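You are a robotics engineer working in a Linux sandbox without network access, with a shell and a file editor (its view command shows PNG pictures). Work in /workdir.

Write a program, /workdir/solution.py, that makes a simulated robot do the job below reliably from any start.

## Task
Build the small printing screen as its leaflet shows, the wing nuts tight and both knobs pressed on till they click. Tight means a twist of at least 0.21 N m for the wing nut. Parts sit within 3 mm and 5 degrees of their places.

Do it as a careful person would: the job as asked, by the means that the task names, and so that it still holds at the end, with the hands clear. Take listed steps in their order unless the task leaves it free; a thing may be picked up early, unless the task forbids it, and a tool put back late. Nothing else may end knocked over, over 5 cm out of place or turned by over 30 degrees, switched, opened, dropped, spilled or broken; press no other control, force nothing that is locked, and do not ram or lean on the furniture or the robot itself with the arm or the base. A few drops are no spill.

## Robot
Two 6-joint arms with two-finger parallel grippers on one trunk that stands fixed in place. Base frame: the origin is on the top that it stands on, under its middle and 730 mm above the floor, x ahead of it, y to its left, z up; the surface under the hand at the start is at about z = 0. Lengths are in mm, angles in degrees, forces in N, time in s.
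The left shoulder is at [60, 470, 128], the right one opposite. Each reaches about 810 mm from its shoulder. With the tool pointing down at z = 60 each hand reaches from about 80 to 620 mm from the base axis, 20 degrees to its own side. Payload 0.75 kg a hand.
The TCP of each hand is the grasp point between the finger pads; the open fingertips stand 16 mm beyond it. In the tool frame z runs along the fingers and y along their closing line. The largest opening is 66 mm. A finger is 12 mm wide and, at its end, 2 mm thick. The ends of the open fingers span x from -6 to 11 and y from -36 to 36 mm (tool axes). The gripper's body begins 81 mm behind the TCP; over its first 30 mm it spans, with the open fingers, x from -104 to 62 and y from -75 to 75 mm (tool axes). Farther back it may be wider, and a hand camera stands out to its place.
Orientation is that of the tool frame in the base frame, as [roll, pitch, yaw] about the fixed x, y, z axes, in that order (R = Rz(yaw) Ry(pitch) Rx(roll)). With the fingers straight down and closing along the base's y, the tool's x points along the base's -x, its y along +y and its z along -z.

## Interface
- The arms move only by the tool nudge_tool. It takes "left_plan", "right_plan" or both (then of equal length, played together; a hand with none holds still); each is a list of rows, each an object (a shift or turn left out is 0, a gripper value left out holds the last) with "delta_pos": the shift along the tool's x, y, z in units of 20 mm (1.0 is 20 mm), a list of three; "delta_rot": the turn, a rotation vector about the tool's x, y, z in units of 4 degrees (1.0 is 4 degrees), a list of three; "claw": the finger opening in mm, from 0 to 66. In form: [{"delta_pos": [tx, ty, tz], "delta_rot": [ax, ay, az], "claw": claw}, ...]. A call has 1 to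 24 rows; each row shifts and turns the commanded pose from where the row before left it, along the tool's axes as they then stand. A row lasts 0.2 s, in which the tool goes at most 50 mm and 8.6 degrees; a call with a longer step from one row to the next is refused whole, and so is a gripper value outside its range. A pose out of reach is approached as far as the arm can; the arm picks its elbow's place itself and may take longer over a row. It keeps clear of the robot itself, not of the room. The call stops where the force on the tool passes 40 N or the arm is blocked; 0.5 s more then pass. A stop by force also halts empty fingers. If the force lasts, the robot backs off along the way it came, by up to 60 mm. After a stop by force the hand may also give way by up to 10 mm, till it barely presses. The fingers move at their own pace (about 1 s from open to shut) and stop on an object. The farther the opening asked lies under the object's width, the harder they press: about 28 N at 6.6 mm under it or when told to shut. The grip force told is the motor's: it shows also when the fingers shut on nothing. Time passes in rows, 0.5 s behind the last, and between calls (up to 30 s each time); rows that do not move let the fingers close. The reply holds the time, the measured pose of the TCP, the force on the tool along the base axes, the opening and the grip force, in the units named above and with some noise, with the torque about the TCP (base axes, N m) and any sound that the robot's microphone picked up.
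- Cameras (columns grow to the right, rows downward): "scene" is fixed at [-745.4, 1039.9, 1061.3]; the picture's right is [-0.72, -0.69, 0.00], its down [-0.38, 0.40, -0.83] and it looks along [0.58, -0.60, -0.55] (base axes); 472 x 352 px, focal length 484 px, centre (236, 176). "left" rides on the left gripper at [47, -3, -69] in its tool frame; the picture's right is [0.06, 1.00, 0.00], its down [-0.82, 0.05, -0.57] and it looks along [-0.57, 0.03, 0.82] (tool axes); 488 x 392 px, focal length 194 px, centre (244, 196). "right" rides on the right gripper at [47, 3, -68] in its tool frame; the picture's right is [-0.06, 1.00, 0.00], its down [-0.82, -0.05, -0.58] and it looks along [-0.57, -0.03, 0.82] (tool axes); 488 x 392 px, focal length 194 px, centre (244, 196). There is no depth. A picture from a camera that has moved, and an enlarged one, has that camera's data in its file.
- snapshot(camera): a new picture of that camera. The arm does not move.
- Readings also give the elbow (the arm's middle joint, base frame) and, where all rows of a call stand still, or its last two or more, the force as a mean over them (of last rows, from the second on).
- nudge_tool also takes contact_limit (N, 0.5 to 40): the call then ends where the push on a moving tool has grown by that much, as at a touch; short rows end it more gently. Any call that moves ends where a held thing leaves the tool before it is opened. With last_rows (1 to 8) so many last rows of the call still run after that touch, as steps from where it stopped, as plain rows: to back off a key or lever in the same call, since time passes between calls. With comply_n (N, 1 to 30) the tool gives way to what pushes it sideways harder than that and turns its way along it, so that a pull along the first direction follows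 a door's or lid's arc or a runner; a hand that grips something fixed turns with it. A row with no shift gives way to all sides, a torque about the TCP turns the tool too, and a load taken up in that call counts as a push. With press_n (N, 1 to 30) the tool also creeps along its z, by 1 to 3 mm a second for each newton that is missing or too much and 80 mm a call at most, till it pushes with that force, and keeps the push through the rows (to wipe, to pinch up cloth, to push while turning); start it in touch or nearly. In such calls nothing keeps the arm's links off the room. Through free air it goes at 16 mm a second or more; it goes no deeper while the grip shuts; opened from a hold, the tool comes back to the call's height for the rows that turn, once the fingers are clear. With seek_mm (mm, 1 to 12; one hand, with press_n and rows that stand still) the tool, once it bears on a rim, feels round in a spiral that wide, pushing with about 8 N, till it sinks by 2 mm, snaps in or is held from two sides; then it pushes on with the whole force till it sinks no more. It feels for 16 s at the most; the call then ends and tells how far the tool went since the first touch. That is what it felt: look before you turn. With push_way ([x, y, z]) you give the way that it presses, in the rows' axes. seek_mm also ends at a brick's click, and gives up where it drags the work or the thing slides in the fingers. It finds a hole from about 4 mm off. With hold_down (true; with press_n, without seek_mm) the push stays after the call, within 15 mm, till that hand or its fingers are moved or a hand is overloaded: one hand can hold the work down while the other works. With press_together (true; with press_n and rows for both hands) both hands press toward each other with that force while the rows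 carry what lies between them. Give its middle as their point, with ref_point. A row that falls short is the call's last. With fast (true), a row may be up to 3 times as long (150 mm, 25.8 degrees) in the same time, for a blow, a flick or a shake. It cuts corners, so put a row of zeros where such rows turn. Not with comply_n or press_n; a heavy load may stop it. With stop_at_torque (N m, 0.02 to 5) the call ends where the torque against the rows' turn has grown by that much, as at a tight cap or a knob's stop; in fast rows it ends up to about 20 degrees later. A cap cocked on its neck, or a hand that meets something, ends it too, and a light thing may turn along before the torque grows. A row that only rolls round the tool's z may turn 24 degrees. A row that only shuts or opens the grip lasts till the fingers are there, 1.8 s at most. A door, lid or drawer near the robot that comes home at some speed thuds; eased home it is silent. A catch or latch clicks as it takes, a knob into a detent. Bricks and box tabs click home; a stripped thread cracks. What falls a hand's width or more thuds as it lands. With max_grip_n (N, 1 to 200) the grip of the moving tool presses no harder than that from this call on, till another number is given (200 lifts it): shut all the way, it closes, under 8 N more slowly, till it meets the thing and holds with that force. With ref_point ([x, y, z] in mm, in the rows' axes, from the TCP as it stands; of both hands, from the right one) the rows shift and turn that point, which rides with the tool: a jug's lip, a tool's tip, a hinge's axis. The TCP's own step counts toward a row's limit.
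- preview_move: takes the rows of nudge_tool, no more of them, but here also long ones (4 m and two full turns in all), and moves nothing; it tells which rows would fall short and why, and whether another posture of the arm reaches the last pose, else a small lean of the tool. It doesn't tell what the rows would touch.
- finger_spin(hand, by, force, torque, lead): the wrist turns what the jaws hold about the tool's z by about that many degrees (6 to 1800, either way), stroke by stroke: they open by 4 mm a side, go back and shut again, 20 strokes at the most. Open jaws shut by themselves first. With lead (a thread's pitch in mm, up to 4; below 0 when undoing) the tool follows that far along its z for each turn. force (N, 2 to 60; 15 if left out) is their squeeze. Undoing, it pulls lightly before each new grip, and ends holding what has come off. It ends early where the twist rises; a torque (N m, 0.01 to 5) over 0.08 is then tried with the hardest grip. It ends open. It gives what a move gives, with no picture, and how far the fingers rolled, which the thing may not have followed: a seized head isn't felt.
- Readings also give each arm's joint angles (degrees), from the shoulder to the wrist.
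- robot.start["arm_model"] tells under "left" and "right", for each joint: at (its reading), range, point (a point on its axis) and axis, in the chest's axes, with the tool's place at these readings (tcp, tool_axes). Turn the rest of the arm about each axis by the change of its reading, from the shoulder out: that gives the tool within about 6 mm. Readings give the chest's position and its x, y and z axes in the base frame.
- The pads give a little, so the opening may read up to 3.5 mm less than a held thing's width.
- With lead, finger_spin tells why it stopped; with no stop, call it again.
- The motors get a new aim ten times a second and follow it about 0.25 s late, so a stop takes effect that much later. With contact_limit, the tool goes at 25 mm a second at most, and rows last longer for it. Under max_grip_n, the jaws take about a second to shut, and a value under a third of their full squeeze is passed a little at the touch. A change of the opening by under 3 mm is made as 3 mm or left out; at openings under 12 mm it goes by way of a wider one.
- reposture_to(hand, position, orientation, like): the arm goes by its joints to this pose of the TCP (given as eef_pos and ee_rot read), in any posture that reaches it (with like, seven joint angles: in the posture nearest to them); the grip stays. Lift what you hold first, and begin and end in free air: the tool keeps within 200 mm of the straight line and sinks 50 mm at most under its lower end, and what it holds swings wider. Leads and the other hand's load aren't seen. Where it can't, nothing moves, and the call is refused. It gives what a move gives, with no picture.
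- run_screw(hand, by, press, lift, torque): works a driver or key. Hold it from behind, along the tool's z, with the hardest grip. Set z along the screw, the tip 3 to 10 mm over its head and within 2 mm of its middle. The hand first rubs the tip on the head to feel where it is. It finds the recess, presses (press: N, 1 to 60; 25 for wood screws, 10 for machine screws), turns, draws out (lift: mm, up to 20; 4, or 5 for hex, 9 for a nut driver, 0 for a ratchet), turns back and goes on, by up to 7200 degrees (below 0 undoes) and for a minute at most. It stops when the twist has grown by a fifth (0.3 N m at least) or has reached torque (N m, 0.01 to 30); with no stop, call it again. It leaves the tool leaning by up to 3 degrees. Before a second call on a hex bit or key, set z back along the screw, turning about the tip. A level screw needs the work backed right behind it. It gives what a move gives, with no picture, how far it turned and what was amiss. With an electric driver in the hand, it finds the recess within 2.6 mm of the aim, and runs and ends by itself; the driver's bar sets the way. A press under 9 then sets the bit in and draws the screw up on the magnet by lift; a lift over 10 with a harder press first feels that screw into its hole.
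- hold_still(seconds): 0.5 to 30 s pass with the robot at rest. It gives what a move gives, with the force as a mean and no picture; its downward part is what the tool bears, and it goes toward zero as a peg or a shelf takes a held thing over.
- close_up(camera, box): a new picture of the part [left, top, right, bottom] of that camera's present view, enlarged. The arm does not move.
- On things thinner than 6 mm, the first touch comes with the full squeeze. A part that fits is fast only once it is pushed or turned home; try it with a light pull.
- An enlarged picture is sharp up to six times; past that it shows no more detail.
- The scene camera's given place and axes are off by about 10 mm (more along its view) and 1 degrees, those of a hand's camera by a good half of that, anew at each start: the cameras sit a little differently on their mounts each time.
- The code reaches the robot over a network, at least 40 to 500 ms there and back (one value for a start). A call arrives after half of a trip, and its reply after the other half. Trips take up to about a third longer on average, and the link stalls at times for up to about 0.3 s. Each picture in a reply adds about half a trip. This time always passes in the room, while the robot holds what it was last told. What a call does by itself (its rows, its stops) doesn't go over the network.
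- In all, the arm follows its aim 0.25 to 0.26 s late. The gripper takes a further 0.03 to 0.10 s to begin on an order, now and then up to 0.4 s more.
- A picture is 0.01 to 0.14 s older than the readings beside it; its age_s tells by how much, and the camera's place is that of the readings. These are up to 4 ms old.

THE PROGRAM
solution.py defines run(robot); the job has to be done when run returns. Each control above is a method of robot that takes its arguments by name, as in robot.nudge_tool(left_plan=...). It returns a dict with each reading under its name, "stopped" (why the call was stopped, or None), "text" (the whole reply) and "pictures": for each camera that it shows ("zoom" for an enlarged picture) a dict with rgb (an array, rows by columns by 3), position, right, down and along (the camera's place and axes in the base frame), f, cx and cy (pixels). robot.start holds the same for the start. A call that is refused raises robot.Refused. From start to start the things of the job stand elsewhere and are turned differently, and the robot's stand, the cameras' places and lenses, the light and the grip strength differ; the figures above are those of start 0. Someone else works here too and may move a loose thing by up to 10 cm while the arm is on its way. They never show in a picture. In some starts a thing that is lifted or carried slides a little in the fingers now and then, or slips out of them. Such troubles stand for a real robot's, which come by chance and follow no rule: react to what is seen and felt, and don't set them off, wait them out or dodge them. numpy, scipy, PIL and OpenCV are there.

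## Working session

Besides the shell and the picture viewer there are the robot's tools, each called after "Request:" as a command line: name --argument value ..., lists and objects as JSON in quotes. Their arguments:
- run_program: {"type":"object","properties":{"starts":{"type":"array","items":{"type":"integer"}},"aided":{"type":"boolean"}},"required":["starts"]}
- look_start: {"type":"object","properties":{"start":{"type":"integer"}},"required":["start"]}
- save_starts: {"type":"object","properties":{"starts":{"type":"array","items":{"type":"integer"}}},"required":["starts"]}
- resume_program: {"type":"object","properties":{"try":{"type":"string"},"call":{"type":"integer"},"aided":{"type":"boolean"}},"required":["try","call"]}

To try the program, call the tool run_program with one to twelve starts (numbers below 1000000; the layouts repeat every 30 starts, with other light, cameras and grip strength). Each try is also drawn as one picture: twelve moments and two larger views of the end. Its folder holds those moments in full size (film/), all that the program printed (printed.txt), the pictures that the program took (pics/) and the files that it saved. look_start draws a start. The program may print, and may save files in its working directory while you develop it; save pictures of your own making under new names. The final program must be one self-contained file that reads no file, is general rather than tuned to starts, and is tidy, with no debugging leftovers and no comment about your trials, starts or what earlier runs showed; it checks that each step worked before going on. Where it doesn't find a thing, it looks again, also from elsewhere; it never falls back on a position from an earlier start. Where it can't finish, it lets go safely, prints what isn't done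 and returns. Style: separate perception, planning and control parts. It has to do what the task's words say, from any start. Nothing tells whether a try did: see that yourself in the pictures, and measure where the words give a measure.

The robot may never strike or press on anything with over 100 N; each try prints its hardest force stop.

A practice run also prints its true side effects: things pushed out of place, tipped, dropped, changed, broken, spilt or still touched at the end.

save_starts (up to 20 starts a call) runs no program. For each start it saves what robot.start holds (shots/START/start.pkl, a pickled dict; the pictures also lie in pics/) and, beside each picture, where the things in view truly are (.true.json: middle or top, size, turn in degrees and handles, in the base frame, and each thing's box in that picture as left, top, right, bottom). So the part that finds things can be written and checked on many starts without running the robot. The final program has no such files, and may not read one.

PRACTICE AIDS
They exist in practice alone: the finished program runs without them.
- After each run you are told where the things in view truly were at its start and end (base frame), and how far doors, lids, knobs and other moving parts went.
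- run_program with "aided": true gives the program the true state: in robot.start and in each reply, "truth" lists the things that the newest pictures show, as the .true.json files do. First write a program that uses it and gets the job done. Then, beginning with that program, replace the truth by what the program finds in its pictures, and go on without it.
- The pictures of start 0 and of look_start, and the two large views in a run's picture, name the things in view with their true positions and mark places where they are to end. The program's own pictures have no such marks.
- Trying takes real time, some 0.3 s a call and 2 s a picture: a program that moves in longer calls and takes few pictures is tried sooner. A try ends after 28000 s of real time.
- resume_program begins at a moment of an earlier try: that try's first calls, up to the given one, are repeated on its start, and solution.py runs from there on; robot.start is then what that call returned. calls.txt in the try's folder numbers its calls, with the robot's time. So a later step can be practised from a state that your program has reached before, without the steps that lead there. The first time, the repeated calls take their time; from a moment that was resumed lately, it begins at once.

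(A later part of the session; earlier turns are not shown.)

```bash
cd /workdir; cat > dev/t7.py <<'E'
from t5 import *
def carrier(hand,P,seat):
    s=hand.scene; kind=hand.part.kind
    hand.measure_hold(P); hand.measure_panel(P)
    k=int(np.argmin([norm((T-seat)[:3,3]) for T in kind.seats])); turn=min(turns_of(kind),key=lambda t:norm(pose_error(kind.seats[k]@t,seat)))
    goal=s.panel@kind.seats[k]@turn; p=goal[:3,3]
    under=min(s.mounted(SHORT_BAR),key=lambda b:norm(b.middle-p))
    hiding=[(kind.model,hand.arm.tool@hand.held,0.7)]+[(PANEL,s.panel,0.5)]
    f=fit_model(P,under.kind.model,under.pose,(0.3,0.3,1,1.5,1.5,2),(2.5,1.5,1,0.6,0.4),None,hiding+[(b.kind.model,b.pose,-1.5) for b in s.mounted(LONG_BAR)])
    d=apply(f.pose@inverse(under.pose),p)-p
    g2=shift(*d)@goal
    h2=hiding[:1]+[(part.kind.model,part.pose,-0.5) for part in s.mounted() if part.kind in BARS]
    f2=fit_model(P,kind.pins,g2,(0.05,0.05,0.1,1.2,1.2,0.1),(1.5,1,0.6,0.4),None,h2)
    f3=fit_model(P,kind.pins,g2,(0.05,0.05,0.1,3,3,3),(1.5,1,0.6,0.4,.3),None,h2)
    IM.append(draw(P[1],[(under.kind.model,f.pose),(kind.pins,f2.pose)],1,hiding[:1]))
    return f2.pose,f'pz {p[2]-22:.1f} bar {d} q{f.quality:.2f} pin {pose_error(f2.pose,g2)[:3]} q{f2.quality:.2f} free {pose_error(f3.pose,f2.pose)[2]:.1f}'
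IM=[]
np.set_printoptions(precision=1)
for s in (1,2,3): evaluate(f'044_start{s}',[WASHER],carrier)
sheet([IM[k] for k in (0,2,4,9,10,13,14,17,22)],3)
E
python3 dev/t7.py
```

```text
1 438 l washe lean -5 fail [3.] old +0.3 [-0.5] new +2.2 [-1.] pz 0.0 bar [ 0.2 -0.1 -0.1] q0.83 pin [-0.9 -0.4 -0. ] q0.70 free -11.4
1 452 l washe lean -6 OK   [0.] old +0.1 [0.3] new +2.0 [-0.3] pz -0.2 bar [ 0.1 -0.   0. ] q0.83 pin [-0.2  0.2  0. ] q0.56 free 0.6
1 571 l washe lean +12 fail [-1.9] old +0.3 [0.] new +0.1 [-0.1] pz 2.8 bar [0.  0.2 0.1] q0.63 pin [ 0.1  0.2 -0. ] q0.86 free -1.6
1 580 l washe lean +11 OK   [-5.3] old -0.3 [-0.4] new -0.5 [-0.5] pz 2.8 bar [0.  0.  0.1] q0.65 pin [ 0.1  0.2 -0. ] q0.85 free -1.5
1 612 l washe lean -0 fail [1.4] old +0.6 [1.1] new +0.1 [0.4] pz 0.5 bar [-0.1 -0.   0.1] q0.70 pin [-0.4 -0.   0. ] q0.21 free 0.1
1 624 l washe lean -12 fail [0.7] old -0.1 [-0.6] new +0.4 [-0.1] pz -0.1 bar [ 0.  -0.  -0.1] q0.88 pin [ 0.1 -0.6 -0. ] q0.59 free -9.0
1 636 l washe lean -12 fail [0.9] old +1.2 [-0.2] new +1.6 [0.6] pz -0.2 bar [ 0. -0. -0.] q0.88 pin [ 0.3 -0.4  0. ] q0.63 free 0.3
1 650 l washe lean -13 OK   [-3.2] old -0.6 [-0.5] new -0.4 [-0.3] pz 0.0 bar [ 0.  -0.1  0.1] q0.87 pin [ 0.3 -0.2  0. ] q0.65 free -0.2
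1 795 l washe lean +31 OK   [-5.] old -0.8 [-0.1] new -0.8 [-0.2] pz 1.6 bar [-0.   0.4  0. ] q0.88 pin [ 0.4 -0.6 -0. ] q0.90 free -0.1
2 694 l washe lean +1 OK   [-6.2] old -0.2 [-0.4] new +0.4 [-0.2] pz 0.6 bar [-0.  -0.5 -0.3] q0.81 pin [0.7 0.5 0. ] q0.68 free 1.0
2 726 l washe lean +12 OK   [-1.4] old -0.3 [-0.2] new +1.3 [0.1] pz 1.1 bar [-0.  -0.6 -0.8] q0.91 pin [0.8 0.1 0. ] q0.88 free 0.9
2 756 l washe lean -22 OK   [-2.9] old +0.0 [-0.6] new -0.3 [-0.8] pz 0.7 bar [-0.1 -0.3 -1.3] q0.88 pin [ 0.   0.3 -0. ] q0.55 free -1.2
2 863 l washe lean +2 OK   [-2.1] old +0.1 [0.5] new +1.1 [0.9] pz 0.7 bar [-0.1 -0.2 -1.1] q0.67 pin [-0.2 -0.5  0. ] q0.62 free 2.6
3 753 l washe lean -1 OK   [2.4] old +0.1 [-0.2] new +3.1 [0.6] pz 1.3 bar [ 0.2 -0.7 -3.8] q0.81 pin [-0.1 -0.9  0. ] q0.89 free 4.4
3 871 l washe lean -6 fail [3.1] old +0.4 [0.1] new +3.1 [0.2] pz 0.9 bar [0.  1.1 2.5] q0.77 pin [-0.1 -0.5 -0. ] q0.75 free -2.4
3 882 l washe lean -5 fail [-0.6] old -0.0 [0.2] new +1.4 [0.3] pz 0.9 bar [0.  1.  2.5] q0.78 pin [-0.1 -0.4 -0. ] q0.70 free -2.2
3 995 l washe lean +1 fail [-1.] old +0.1 [0.3] new -1.2 [0.3] pz 1.4 bar [0.  1.2 2.6] q0.66 pin [ 0.1 -0.7  0. ] q0.12 free 0.2
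3 1010 l washe lean +25 fail [-0.9] old +0.4 [-0.2] new +0.6 [-0.1] pz 1.3 bar [0.3 0.5 0.8] q0.50 pin [-0.  -0.7 -0. ] q0.85 free -0.8
3 1020 l washe lean +24 fail [-0.9] old +1.1 [0.2] new +1.4 [0.3] pz 1.7 bar [0.3 0.2 0.3] q0.48 pin [-0.  -0.7 -0. ] q0.84 free -1.2
3 1034 l washe lean +24 OK   [-2.] old -0.8 [-0.1] new -0.1 [0.] pz 1.5 bar [-0.1  0.1  0.1] q0.51 pin [ 0.6 -0.7 -0. ] q0.85 free -0.5
3 1172 l washe lean +11 fail [0.5] old +0.3 [0.4] new +1.2 [0.8] pz 2.0 bar [-0.  0. -0.] q0.64 pin [ 0.2 -0.3  0. ] q0.89 free 1.6
3 1183 l washe lean +11 fail [0.7] old -0.2 [-0.1] new +0.4 [0.1] pz 1.8 bar [-0.   0.1 -0. ] q0.66 pin [ 0.2 -0.3  0. ] q0.87 free 1.8
3 1192 l washe lean +11 fail [0.8] old +1.3 [-0.4] new +2.2 [-0.1] pz 1.6 bar [-0.   0.1 -0. ] q0.65 pin [ 0.2 -0.3  0. ] q0.91 free 1.6
3 1205 l washe lean +11 OK   [-1.9] old -0.6 [-0.1] new +0.1 [0.1] pz 1.8 bar [-0.1  0.  -0.1] q0.67 pin [ 0.2 -0.3  0. ] q0.89 free 1.9
```

View /workdir/pics/m.png

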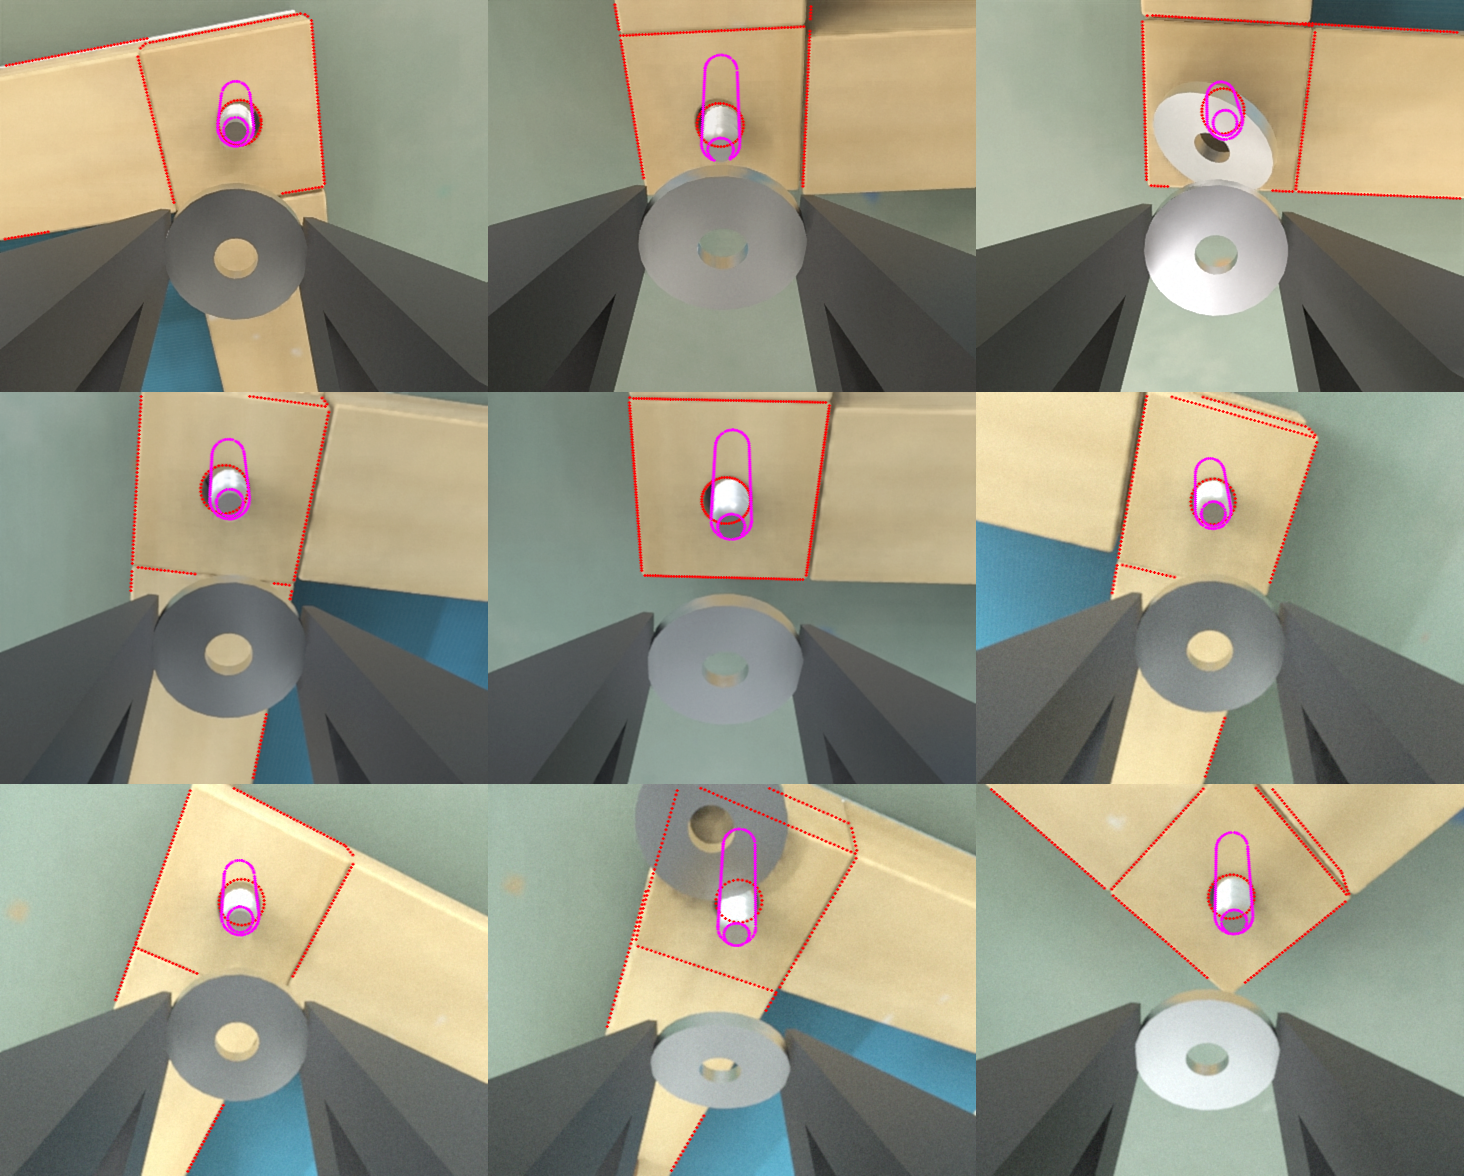

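```bash
cd /workdir; cp -r src /tmp/src_bak4; python3 - <<'E'
import sys; sys.path.insert(0,'/workdir/dev')
from ed import *
M='/workdir/src/b_models.py'; P='/workdir/src/b_parts.py'; S='/workdir/src/i_skills.py'; A='/workdir/src/h_arm.py'; G='/workdir/src/g_grips.py'
sub(M,'''    return turned([(3, PANEL_TOP - base), (3, STUD_TOP - 1.7 - base), (2, STUD_TOP - base)], x, y, 24, crease=0.3)
''','''    shank = turned([(3, PANEL_TOP - base), (3, STUD_TOP - 1.7 - base), (2, STUD_TOP - base)], x, y, 24, crease=0)
    return [shank, Line(circle(2, STUD_TOP - base, x, y, 24), weight=2)]
''')
sub(M,"Model(outlines + leaves + [stud(x, y) for x, y in STUDS])","Model(outlines + leaves + [piece for x, y in STUDS for piece in stud(x, y)])")
sub(P,"[stud(x, 0, PANEL_TOP) for x in (116, -116)]","stud(116, 0, PANEL_TOP) + stud(-116, 0, PANEL_TOP)")
sub(P,"[stud(x, 0, PANEL_TOP) for x in (86, -86)]","stud(86, 0, PANEL_TOP) + stud(-86, 0, PANEL_TOP)")
sub(P,"[stud(base=FRAME_TOP)]","stud(base=FRAME_TOP)")
sub(P,"[stud(base=WASHER_TOP)]","stud(base=WASHER_TOP)")
sub(P,'''    def blockers(self, without=()):
        return [(part.kind.model, part.pose, 0.5) for part in self.parts if part not in without and part.seen_closely]
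''','''    def blockers(self, without=(), margin=0.5):
        return [(part.kind.model, part.pose, margin) for part in self.parts if part not in without and part.seen_closely]

    def before(self, part):
        """The things that may hide a part: the studs, and the parts that it does not rest on."""
        foot = part.kind.model.lowest(part.pose)
        below = [other for other in self.parts if other.blocks()[0][3] < foot + 4]
        return [(PANEL, self.panel, 0.3)] + self.blockers([part] + below)
''')
sub(A,"np.array([0.17, 0.23 + 0.081 * abs(load[1]), 0.47, 0.2, 0.28, 0.17])","np.array([0.17, 0.23 + 0.081 * abs(load[1]), 0.42, 0.16, 0.22, 0.17])")
sub(S,"search, self.scene.blockers([part]))\n        keep('check'","search, self.scene.before(part))\n        keep('check'")
sub(S,"self.scene.blockers([nut])","self.scene.before(nut)")
sub(G,"0.4 * abs(lean) + 0.008 * offset ** 2","lean_cost(lean) + 0.008 * offset ** 2")
sub(G,"width, 0.4 * abs(lean), touch=touch)","width, lean_cost(lean), touch=touch)")
sub(G,'''def bar_grips(T, floor):''','''def lean_cost(lean):
    """Leaning is worse where it lowers the camera, whose view then grazes the work."""
    return 0.7 * lean if lean > 0 else -0.3 * lean


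def bar_grips(T, floor):''')
sub(S,'''def level_x(tool):''','''def pin_tips(kind, goal):
    return apply(goal, pin_places(kind) + (0, 0, kind.drop + 10 * (kind is SHORT_BAR)))


def round_point(p, half):
    """Points round a place, to frame a close-up."""
    return p + half * np.array(list(itertools.product((-1, 1), repeat=3)))


def level_x(tool):''')
method(S,'aim','''    def view_of_pins(self, goal):
        """A pose near a goal from which the camera looks as steeply as it can past the held part at the nearest pin."""
        kind, seated = self.part.kind, goal @ inverse(self.held)
        over, ahead = shift(z=kind.drop + (22 if kind in BARS else 16)) @ seated, level_x(seated)
        camera = over @ self.arm.calibration.mount()
        to_tip = max(pin_tips(kind, goal), key=lambda tip: tip @ ahead) - camera[:3, 3]
        slant = max(np.degrees(np.arctan2(-camera[:3, 2] @ ahead, -camera[2, 2])) - 35, -12 * (kind in BARS))
        along = to_tip @ ahead - to_tip[2] * np.tan(np.radians(slant))
        if kind in BARS:
            inward = unit((self.scene.panel - goal)[:3, 3] * (1, 1, 0))
            offsets = [share * along * ahead + aside * inward for share in (1, 0.7, 0) for aside in (26, -26)]
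        else:
            offsets = [min(share * along, -17) * ahead for share in (1, 0.7, 0)]
        views = (shift(*offset) @ over for offset in offsets)
        return next((view for view in views if self.room.reachable(self.side, view, 1)), self.arm.above(seated, kind.drop + 22))

    def aim(self, seat):
        """Measures the held part and its pins from one place; `seat` is its goal in the panel's frame.

        Returns that goal as this arm sees it.
        """
        kind, arm, scene = self.part.kind, self.arm, self.scene
        self.travel(self.view_of_pins(scene.panel @ seat))
        self.check_hold()
        pictures, now = [arm.look()], arm.tool @ self.held
        self.measure_panel(pictures)
        goal = scene.panel @ seat
        subjects = [round_point(tip, 9) for tip in pin_tips(kind, goal) if pictures[0].inside(pictures[0].project(tip), 8)]
        far_end = min(apply(now, pin_places(kind)), key=lambda p: p @ level_x(arm.tool))
        subjects.append(round_point(far_end + 12 * UP, 18) if kind in BARS else around(now, kind, 7))
        pictures += [arm.look_closely(points) for points in subjects]
        if not self.measure_hold([pictures[0], pictures[-1]]):
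            raise Missed(f"the {kind.name} in the fingers can't be made out")
        carriers = scene.mounted(SHORT_BAR) if kind is KNOB else []
        hiding = [(kind.model, arm.tool @ self.held, 0.7)] + scene.blockers([self.part] + carriers, 0.0)
        spread = (0.1, 0.1, 0.4 if kind in BARS else 0.01, 1.2, 1.2, 1.0 if kind in BARS else 0.05)
        fit = fit_model(pictures[1:-1], kind.pins, goal, spread, (2, 1.3, 0.8, 0.5, 0.3), None, hiding)
        keep('pins', pictures[1], (kind.pins, fit.pose))
        keep('pinsb', pictures[-2], (kind.pins, fit.pose))
        note('pins', len(pictures) - 2, fit.quality, fit.count, pose_error(fit.pose, goal))
        return fit.pose if fit.quality > 0.45 else goal
''')
sub(S,"arm.line(arm.swung_up(entry, 9))","arm.line(arm.swung_up(entry, 20 if kind in BARS else 14))")
sub(S,"(1 if kind is NUT else 5))","(1 if kind is NUT else 5.5))")
method(S,'is_on_pins','''    def is_on_pins(self, goal):
        """Whether the held part has sunk below the pins' tips; in doubt, whether it sinks on."""
        kind = self.part.kind
        self.look_at_hold()
        depth = kind.drop - self.heights_over(goal).max()
        note('on pins', self.heights_over(goal) - kind.drop, tilt_of(self.arm.tool @ self.held))
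        if 1.0 < depth < 3.8:
            self.arm.dip(3)
            self.look_at_hold()
            further = kind.drop - self.heights_over(goal).max() - depth
            note('further', further)
            depth = 4 if further > 1.2 else 0
        return depth >= 3.8 and tilt_of(self.arm.tool @ self.held) < 10
''')
method(S,'seat_bar','''    def seat_bar(self, goal):
        """Lets a bar slide down its studs, pushed outward so that the laps' shoulders clear each other.

        Where an end catches, the bar is lifted a little and pushed away from that end as well.
        """
        arm, kind = self.arm, self.part.kind
        push = outward = unit((goal - self.scene.panel)[:3, 3] * (1, 1, 0))
        if kind is LONG_BAR:
            self.slide_to(goal, 14)
        height = self.heights_over(goal).mean()
        height = 4 if kind is LONG_BAR and height < 16.5 else height
        for attempt in range(4):
            self.slide_to(shift(*4.5 * push) @ goal, height)
            arm.set_grip(self.width + 16)
            ends = self.ends_over(goal)
            if ends.max() < 3.5:
                return True
            way = np.sign(ends[1] - ends[0]) if abs(ends[1] - ends[0]) > 4 else (-1) ** attempt
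            push, height = outward + way * goal[:3, 0], ends.mean() + 3
            self.slide_to(goal, ends.mean() - 1)
            arm.set_grip(0)
            self.held = squared(kind, inverse(arm.tool) @ hanging(kind, goal, *ends))
            arm.line(shift(z=4) @ arm.tool)
            goal_now = hanging(kind, goal, *(ends - ends.mean()))
        return False
''')
E
grep -n "def ends_over" -A14 src/i_skills.py
```

```text
266:    def ends_over(self, goal):
267-        """How high the ends of a bar between the open fingers are over its goal."""
268-        kind = self.part.kind
269-        ends = pin_places(kind)
270-        hanging = [(0, 0), (9, 9), (9, 0), (0, 9)] + [(18, 18), (18, 0), (0, 18)] * (kind is LONG_BAR)
271-        starts = [goal @ pose(rot_y(np.degrees(b - a) / (2 * ends[0, 0])), (0, 0, (a + b) / 2)) for a, b in hanging]
272-        picture = self.arm.look()
273-        fit = best_fit([picture], kind.model, starts, (1.5, 1.5, 2, 3, 3, 3), (3, 2, 1.2, 0.7, 0.4))
274-        keep('ends', picture, (kind.model, fit.pose))
275-        note('ends', fit.quality, (apply(fit.pose, ends) - apply(goal, ends))[:, 2])
276-        return (apply(fit.pose, ends) - apply(goal, ends))[:, 2]
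277-
278-    def seat_bar(self, goal):
279-        """Lets a bar slide down its studs, shifted outward and along so that the laps' shoulders clear each other."""
280-        arm = self.armTraceback (most recent call last):
  File "<stdin>", line 4, in <module>
  File "/workdir/dev/ed.py", line 3, in sub
    p='/workdir/src/'+path; s=open(p).read()
                              ~~~~^^^
FileNotFoundError: [Errno 2] No such file or directory: '/workdir/src//workdir/src/b_models.py'
```

```bash
cd /workdir; cat dev/ed.py; python3 - <<'E'
import sys; sys.path.insert(0,'/workdir/dev')
from ed import *
M='b_models.py'; P='b_parts.py'; S='i_skills.py'; A='h_arm.py'; G='g_grips.py'
sub(M,'''    return turned([(3, PANEL_TOP - base), (3, STUD_TOP - 1.7 - base), (2, STUD_TOP - base)], x, y, 24, crease=0.3)
''','''    shank = turned([(3, PANEL_TOP - base), (3, STUD_TOP - 1.7 - base), (2, STUD_TOP - base)], x, y, 24, crease=0)
    return [shank, Line(circle(2, STUD_TOP - base, x, y, 24), weight=2)]
''')
sub(M,"Model(outlines + leaves + [stud(x, y) for x, y in STUDS])","Model(outlines + leaves + [piece for x, y in STUDS for piece in stud(x, y)])")
sub(P,"[stud(x, 0, PANEL_TOP) for x in (116, -116)]","stud(116, 0, PANEL_TOP) + stud(-116, 0, PANEL_TOP)")
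sub(P,"[stud(x, 0, PANEL_TOP) for x in (86, -86)]","stud(86, 0, PANEL_TOP) + stud(-86, 0, PANEL_TOP)")
sub(P,"[stud(base=FRAME_TOP)]","stud(base=FRAME_TOP)")
sub(P,"[stud(base=WASHER_TOP)]","stud(base=WASHER_TOP)")
sub(P,'''    def blockers(self, without=()):
        return [(part.kind.model, part.pose, 0.5) for part in self.parts if part not in without and part.seen_closely]
''','''    def blockers(self, without=(), margin=0.5):
        return [(part.kind.model, part.pose, margin) for part in self.parts if part not in without and part.seen_closely]

    def before(self, part):
        """The things that may hide a part: the studs, and the parts that it does not rest on."""
        foot = part.kind.model.lowest(part.pose)
        below = [other for other in self.parts if other.blocks()[0][3] < foot + 4]
        return [(PANEL, self.panel, 0.3)] + self.blockers([part] + below)
''')
sub(A,"np.array([0.17, 0.23 + 0.081 * abs(load[1]), 0.47, 0.2, 0.28, 0.17])","np.array([0.17, 0.23 + 0.081 * abs(load[1]), 0.42, 0.16, 0.22, 0.17])")
sub(S,"search, self.scene.blockers([part]))\n        keep('check'","search, self.scene.before(part))\n        keep('check'")
sub(S,"self.scene.blockers([nut])","self.scene.before(nut)")
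sub(G,"0.4 * abs(lean) + 0.008 * offset ** 2","lean_cost(lean) + 0.008 * offset ** 2")
sub(G,"width, 0.4 * abs(lean), touch=touch)","width, lean_cost(lean), touch=touch)")
sub(G,'''def bar_grips(T, floor):''','''def lean_cost(lean):
    """Leaning is worse where it lowers the camera, whose view then grazes the work."""
    return 0.7 * lean if lean > 0 else -0.3 * lean


def bar_grips(T, floor):''')
sub(S,'''def level_x(tool):''','''def pin_tips(kind, goal):
    return apply(goal, pin_places(kind) + (0, 0, kind.drop + 10 * (kind is SHORT_BAR)))


def round_point(p, half):
    """Points round a place, to frame a close-up."""
    return p + half * np.array(list(itertools.product((-1, 1), repeat=3)))


def level_x(tool):''')
method(S,'aim','''    def view_of_pins(self, goal):
        """A pose near a goal from which the camera looks as steeply as it can past the held part at the nearest pin."""
        kind, seated = self.part.kind, goal @ inverse(self.held)
        over, ahead = shift(z=kind.drop + (22 if kind in BARS else 16)) @ seated, level_x(seated)
        camera = over @ self.arm.calibration.mount()
        to_tip = max(pin_tips(kind, goal), key=lambda tip: tip @ ahead) - camera[:3, 3]
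        slant = max(np.degrees(np.arctan2(-camera[:3, 2] @ ahead, -camera[2, 2])) - 35, -12 * (kind in BARS))
        along = to_tip @ ahead - to_tip[2] * np.tan(np.radians(slant))
        if kind in BARS:
            inward = unit((self.scene.panel - goal)[:3, 3] * (1, 1, 0))
            offsets = [share * along * ahead + aside * inward for share in (1, 0.7, 0) for aside in (26, -26)]
        else:
            offsets = [min(share * along, -17) * ahead for share in (1, 0.7, 0)]
        views = (shift(*offset) @ over for offset in offsets)
        return next((view for view in views if self.room.reachable(self.side, view, 1)), self.arm.above(seated, kind.drop + 22))

    def aim(self, seat):
        """Measures the held part and its pins from one place; `seat` is its goal in the panel's frame.

        Returns that goal as this arm sees it.
        """
        kind, arm, scene = self.part.kind, self.arm, self.scene
        self.travel(self.view_of_pins(scene.panel @ seat))
        self.check_hold()
        pictures, now = [arm.look()], arm.tool @ self.held
        self.measure_panel(pictures)
        goal = scene.panel @ seat
        subjects = [round_point(tip, 9) for tip in pin_tips(kind, goal) if pictures[0].inside(pictures[0].project(tip), 8)]
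        far_end = min(apply(now, pin_places(kind)), key=lambda p: p @ level_x(arm.tool))
        subjects.append(round_point(far_end + 12 * UP, 18) if kind in BARS else around(now, kind, 7))
        pictures += [arm.look_closely(points) for points in subjects]
        if not self.measure_hold([pictures[0], pictures[-1]]):
            raise Missed(f"the {kind.name} in the fingers can't be made out")
        carriers = scene.mounted(SHORT_BAR) if kind is KNOB else []
        hiding = [(kind.model, arm.tool @ self.held, 0.7)] + scene.blockers([self.part] + carriers, 0.0)
        spread = (0.1, 0.1, 0.4 if kind in BARS else 0.01, 1.2, 1.2, 1.0 if kind in BARS else 0.05)
        fit = fit_model(pictures[1:-1], kind.pins, goal, spread, (2, 1.3, 0.8, 0.5, 0.3), None, hiding)
        keep('pins', pictures[1], (kind.pins, fit.pose))
        keep('pinsb', pictures[-2], (kind.pins, fit.pose))
        note('pins', len(pictures) - 2, fit.quality, fit.count, pose_error(fit.pose, goal))
        return fit.pose if fit.quality > 0.45 else goal
''')
sub(S,"arm.line(arm.swung_up(entry, 9))","arm.line(arm.swung_up(entry, 20 if kind in BARS else 14))")
sub(S,"(1 if kind is NUT else 5))","(1 if kind is NUT else 5.5))")
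method(S,'is_on_pins','''    def is_on_pins(self, goal):
        """Whether the held part has sunk below the pins' tips; in doubt, whether it sinks on."""
        kind = self.part.kind
        self.look_at_hold()
        depth = kind.drop - self.heights_over(goal).max()
        note('on pins', self.heights_over(goal) - kind.drop, tilt_of(self.arm.tool @ self.held))
        sunk = depth >= 3.8
        if depth > 1.0 and not sunk:
            self.arm.dip(3)
            self.look_at_hold()
            sunk = kind.drop - self.heights_over(goal).max() > depth + 1.2
            note('further', sunk, self.heights_over(goal) - kind.drop)
        return sunk and tilt_of(self.arm.tool @ self.held) < 10
''')
method(S,'slide_to','''    def slide_to(self, T):
        """Moves the held part, or the place where it was held, straight to a pose."""
        self.arm.line(T @ inverse(self.held), 6)
        note('slid', pose_error(self.arm.tool @ self.held, T))
''')
method(S,'ends_over','''    def hanging_bar(self, goal):
        """The pose of a bar that has been let go on its studs, and how high its ends are over its goal."""
        kind = self.part.kind
        ends = pin_places(kind)
        heights = [(0, 0), (9, 9), (9, 0), (0, 9)] + [(18, 18), (18, 0), (0, 18)] * (kind is LONG_BAR)
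        starts = [goal @ pose(rot_y(np.degrees(b - a) / (2 * ends[0, 0])), (0, 0, (a + b) / 2)) for a, b in heights]
        picture = self.arm.look()
        fit = best_fit([picture], kind.model, starts, (1.5, 1.5, 2, 3, 3, 3), (5, 3, 2, 1.2, 0.7, 0.4))
        keep('ends', picture, (kind.model, fit.pose))
        note('ends', fit.quality, (apply(fit.pose, ends) - apply(goal, ends))[:, 2], pose_error(fit.pose, goal)[:2])
        return fit.pose, (apply(fit.pose, ends) - apply(goal, ends))[:, 2]
''')
method(S,'seat_bar','''    def seat_bar(self, goal):
        """Lets a bar slide down its studs, pushed outward so that the laps' shoulders clear each other.

        Where an end catches, the bar is lifted a little and pushed away from that end as well.
        """
        arm, kind = self.arm, self.part.kind
        push = outward = unit((goal - self.scene.panel)[:3, 3] * (1, 1, 0))
        if kind is LONG_BAR:
            self.slide_to(shift(z=14) @ goal)
        height = self.heights_over(goal).mean()
        lifted = shift(z=4 if kind is LONG_BAR and height < 16.5 else height) @ goal
        for attempt in range(4):
            self.slide_to(shift(*4.5 * push) @ lifted)
            arm.set_grip(self.width + 16)
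            caught, ends = self.hanging_bar(goal)
            if ends.max() < 3.5:
                return True
            way = np.sign(ends[1] - ends[0]) if abs(ends[1] - ends[0]) > 4 else (-1) ** attempt
            push, lifted = outward + way * goal[:3, 0], shift(z=3.5) @ caught
            self.slide_to(shift(z=-1) @ caught)
            arm.set_grip(0)
            self.held = squared(kind, inverse(arm.tool) @ caught)
            self.slide_to(lifted)
        return False
''')
sub(S,"self.slide_to(goal, 2)","self.slide_to(shift(z=2) @ goal)")
sub(S,"seen and across < 2.5 and","seen and across < (5 if kind in BARS else 2.5) and")
E
python3 dev/build.py dev/wrap.py; python3 -c "import ast;ast.parse(open('/workdir/solution.py').read())"; grep -n "ends_over\|slide_to" src/*.py
```

```text
import re,sys
def sub(path,old,new,count=1):
    p='/workdir/src/'+path; s=open(p).read()
    assert s.count(old)>=1,(path,old[:60]); assert count==0 or s.count(old)==count,(path,old[:60],s.count(old))
    open(p,'w').write(s.replace(old,new))
def method(path,name,new):
    """replace a def (with decorator) by new text ('' deletes)"""
    p='/workdir/src/'+path; s=open(p).read()
    m=list(re.finditer(r'^( *)(@\w+.*\n *)?def '+name+r'\(',s,re.M)); assert len(m)==1,(name,len(m)); m=m[0]
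    ind=len(m.group(1)); e=re.compile(r'\n\n+(?= {0,%d}[^ \n])'%ind).search(s,m.end())
    end=e.start()+1 if e else len(s)
    if new: s=s[:m.start()]+new.strip('\n')+'\n'+s[end:]
    else: s=s[:m.start()]+s[e.end():] if e and (ind==0 or s[e.end()]==' ') else s[:m.start()].rstrip('\n')+'\n'+s[end:]
    open(p,'w').write(s)
src/i_skills.py:289:    def slide_to(self, T):
src/i_skills.py:314:            self.slide_to(shift(z=14) @ goal)
src/i_skills.py:318:            self.slide_to(shift(*4.5 * push) @ lifted)
src/i_skills.py:325:            self.slide_to(shift(z=-1) @ caught)
src/i_skills.py:328:            self.slide_to(lifted)
src/i_skills.py:356:            self.slide_to(shift(z=2) @ goal)
```

```bash
cd /workdir; echo "MOST_SETBACKS=1" > dev/few.py; cat > /tmp/t.py <<'E'
import sys; sys.path.insert(0,'/workdir/dev')
from t5 import *
for s in (1,2):
  run=f'044_start{s}'
  for kind,seat,n,dip,h in list(attempts(run))[::2]:
    job=job_at(run,n); P=pic(run,n,job); hand=job.hands[calls(run)[n][1]['camera']]
    hand.part=Part(kind,np.eye(4)); hand.held=kept(run,n,'hold')[2][0]; goal=kept(run,n,'pins')[2][0]
    v=hand.view_of_pins(goal); cam=v@hand.arm.calibration.mount(); P=pic(run,n-1,job); P.camera=cam
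    print(kind.name,round(tilt_of(v)),(v-goal@inverse(hand.held))[:3,3].round(),P.project(pin_tips(kind,goal)).round().tolist(),(cam[:3,3]-pin_tips(kind,goal)).round().tolist())
E
python3 /tmp/t.py; python3 dev/build.py dev/few.py dev/wrap.py
```

```text
long bar 180 [-80.  -0.  50.] [[302.0, 64.0], [257.0, 311.0]] [[-8.0, -25.0, 107.0], [-228.0, 48.0, 106.0]]
short bar 180 [-38. -32.  40.] [[232.0, 288.0], [191.0, 64.0]] [[-77.0, -156.0, 97.0], [-22.0, 7.0, 98.0]]
short bar 179 [-38. -32.  40.] [[231.0, 290.0], [192.0, 64.0]] [[-76.0, -155.0, 98.0], [-21.0, 8.0, 99.0]]
short bar 178 [-38. -32.  40.] [[231.0, 291.0], [192.0, 64.0]] [[-76.0, -154.0, 98.0], [-21.0, 9.0, 99.0]]
short bar 177 [-38. -32.  40.] [[231.0, 293.0], [193.0, 64.0]] [[-74.0, -152.0, 100.0], [-20.0, 11.0, 99.0]]
short bar 158 [36. 25. 40.] [[173.0, 55.0], [213.0, 237.0]] [[34.0, 22.0, 79.0], [87.0, 185.0, 79.0]]
washer 174 [ 27. -12.  24.] [[244.0, 91.0]] [[-0.0, -1.0, 100.0]]
washer 169 [ 0.  0. 30.] [[241.0, 139.0]] [[14.0, 49.0, 90.0]]
washer 168 [-21.   5.  24.] [[244.0, 112.0]] [[0.0, 1.0, 100.0]]
washer 167 [-17.   4.  24.] [[243.0, 124.0]] [[3.0, -0.0, 100.0]]
long bar 180 [-69. -26.  50.] [[257.0, 306.0], [311.0, 65.0]] [[-231.0, -31.0, 111.0], [1.0, -32.0, 112.0]]
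long bar 179 [-68.  26.  50.] [[201.0, 56.0], [211.0, 305.0]] [[1.0, 20.0, 113.0], [-231.0, 21.0, 111.0]]
short bar 180 [-26. -17.  40.] [[223.0, 281.0], [181.0, 65.0]] [[-32.0, -171.0, 107.0], [-30.0, 1.0, 107.0]]
washer 179 [  2. -46.  24.] [[259.0, 61.0]] [[-5.0, -0.0, 97.0]]
washer 158 [ 6. 16. 24.] [[250.0, 141.0]] [[8.0, 4.0, 110.0]]
```

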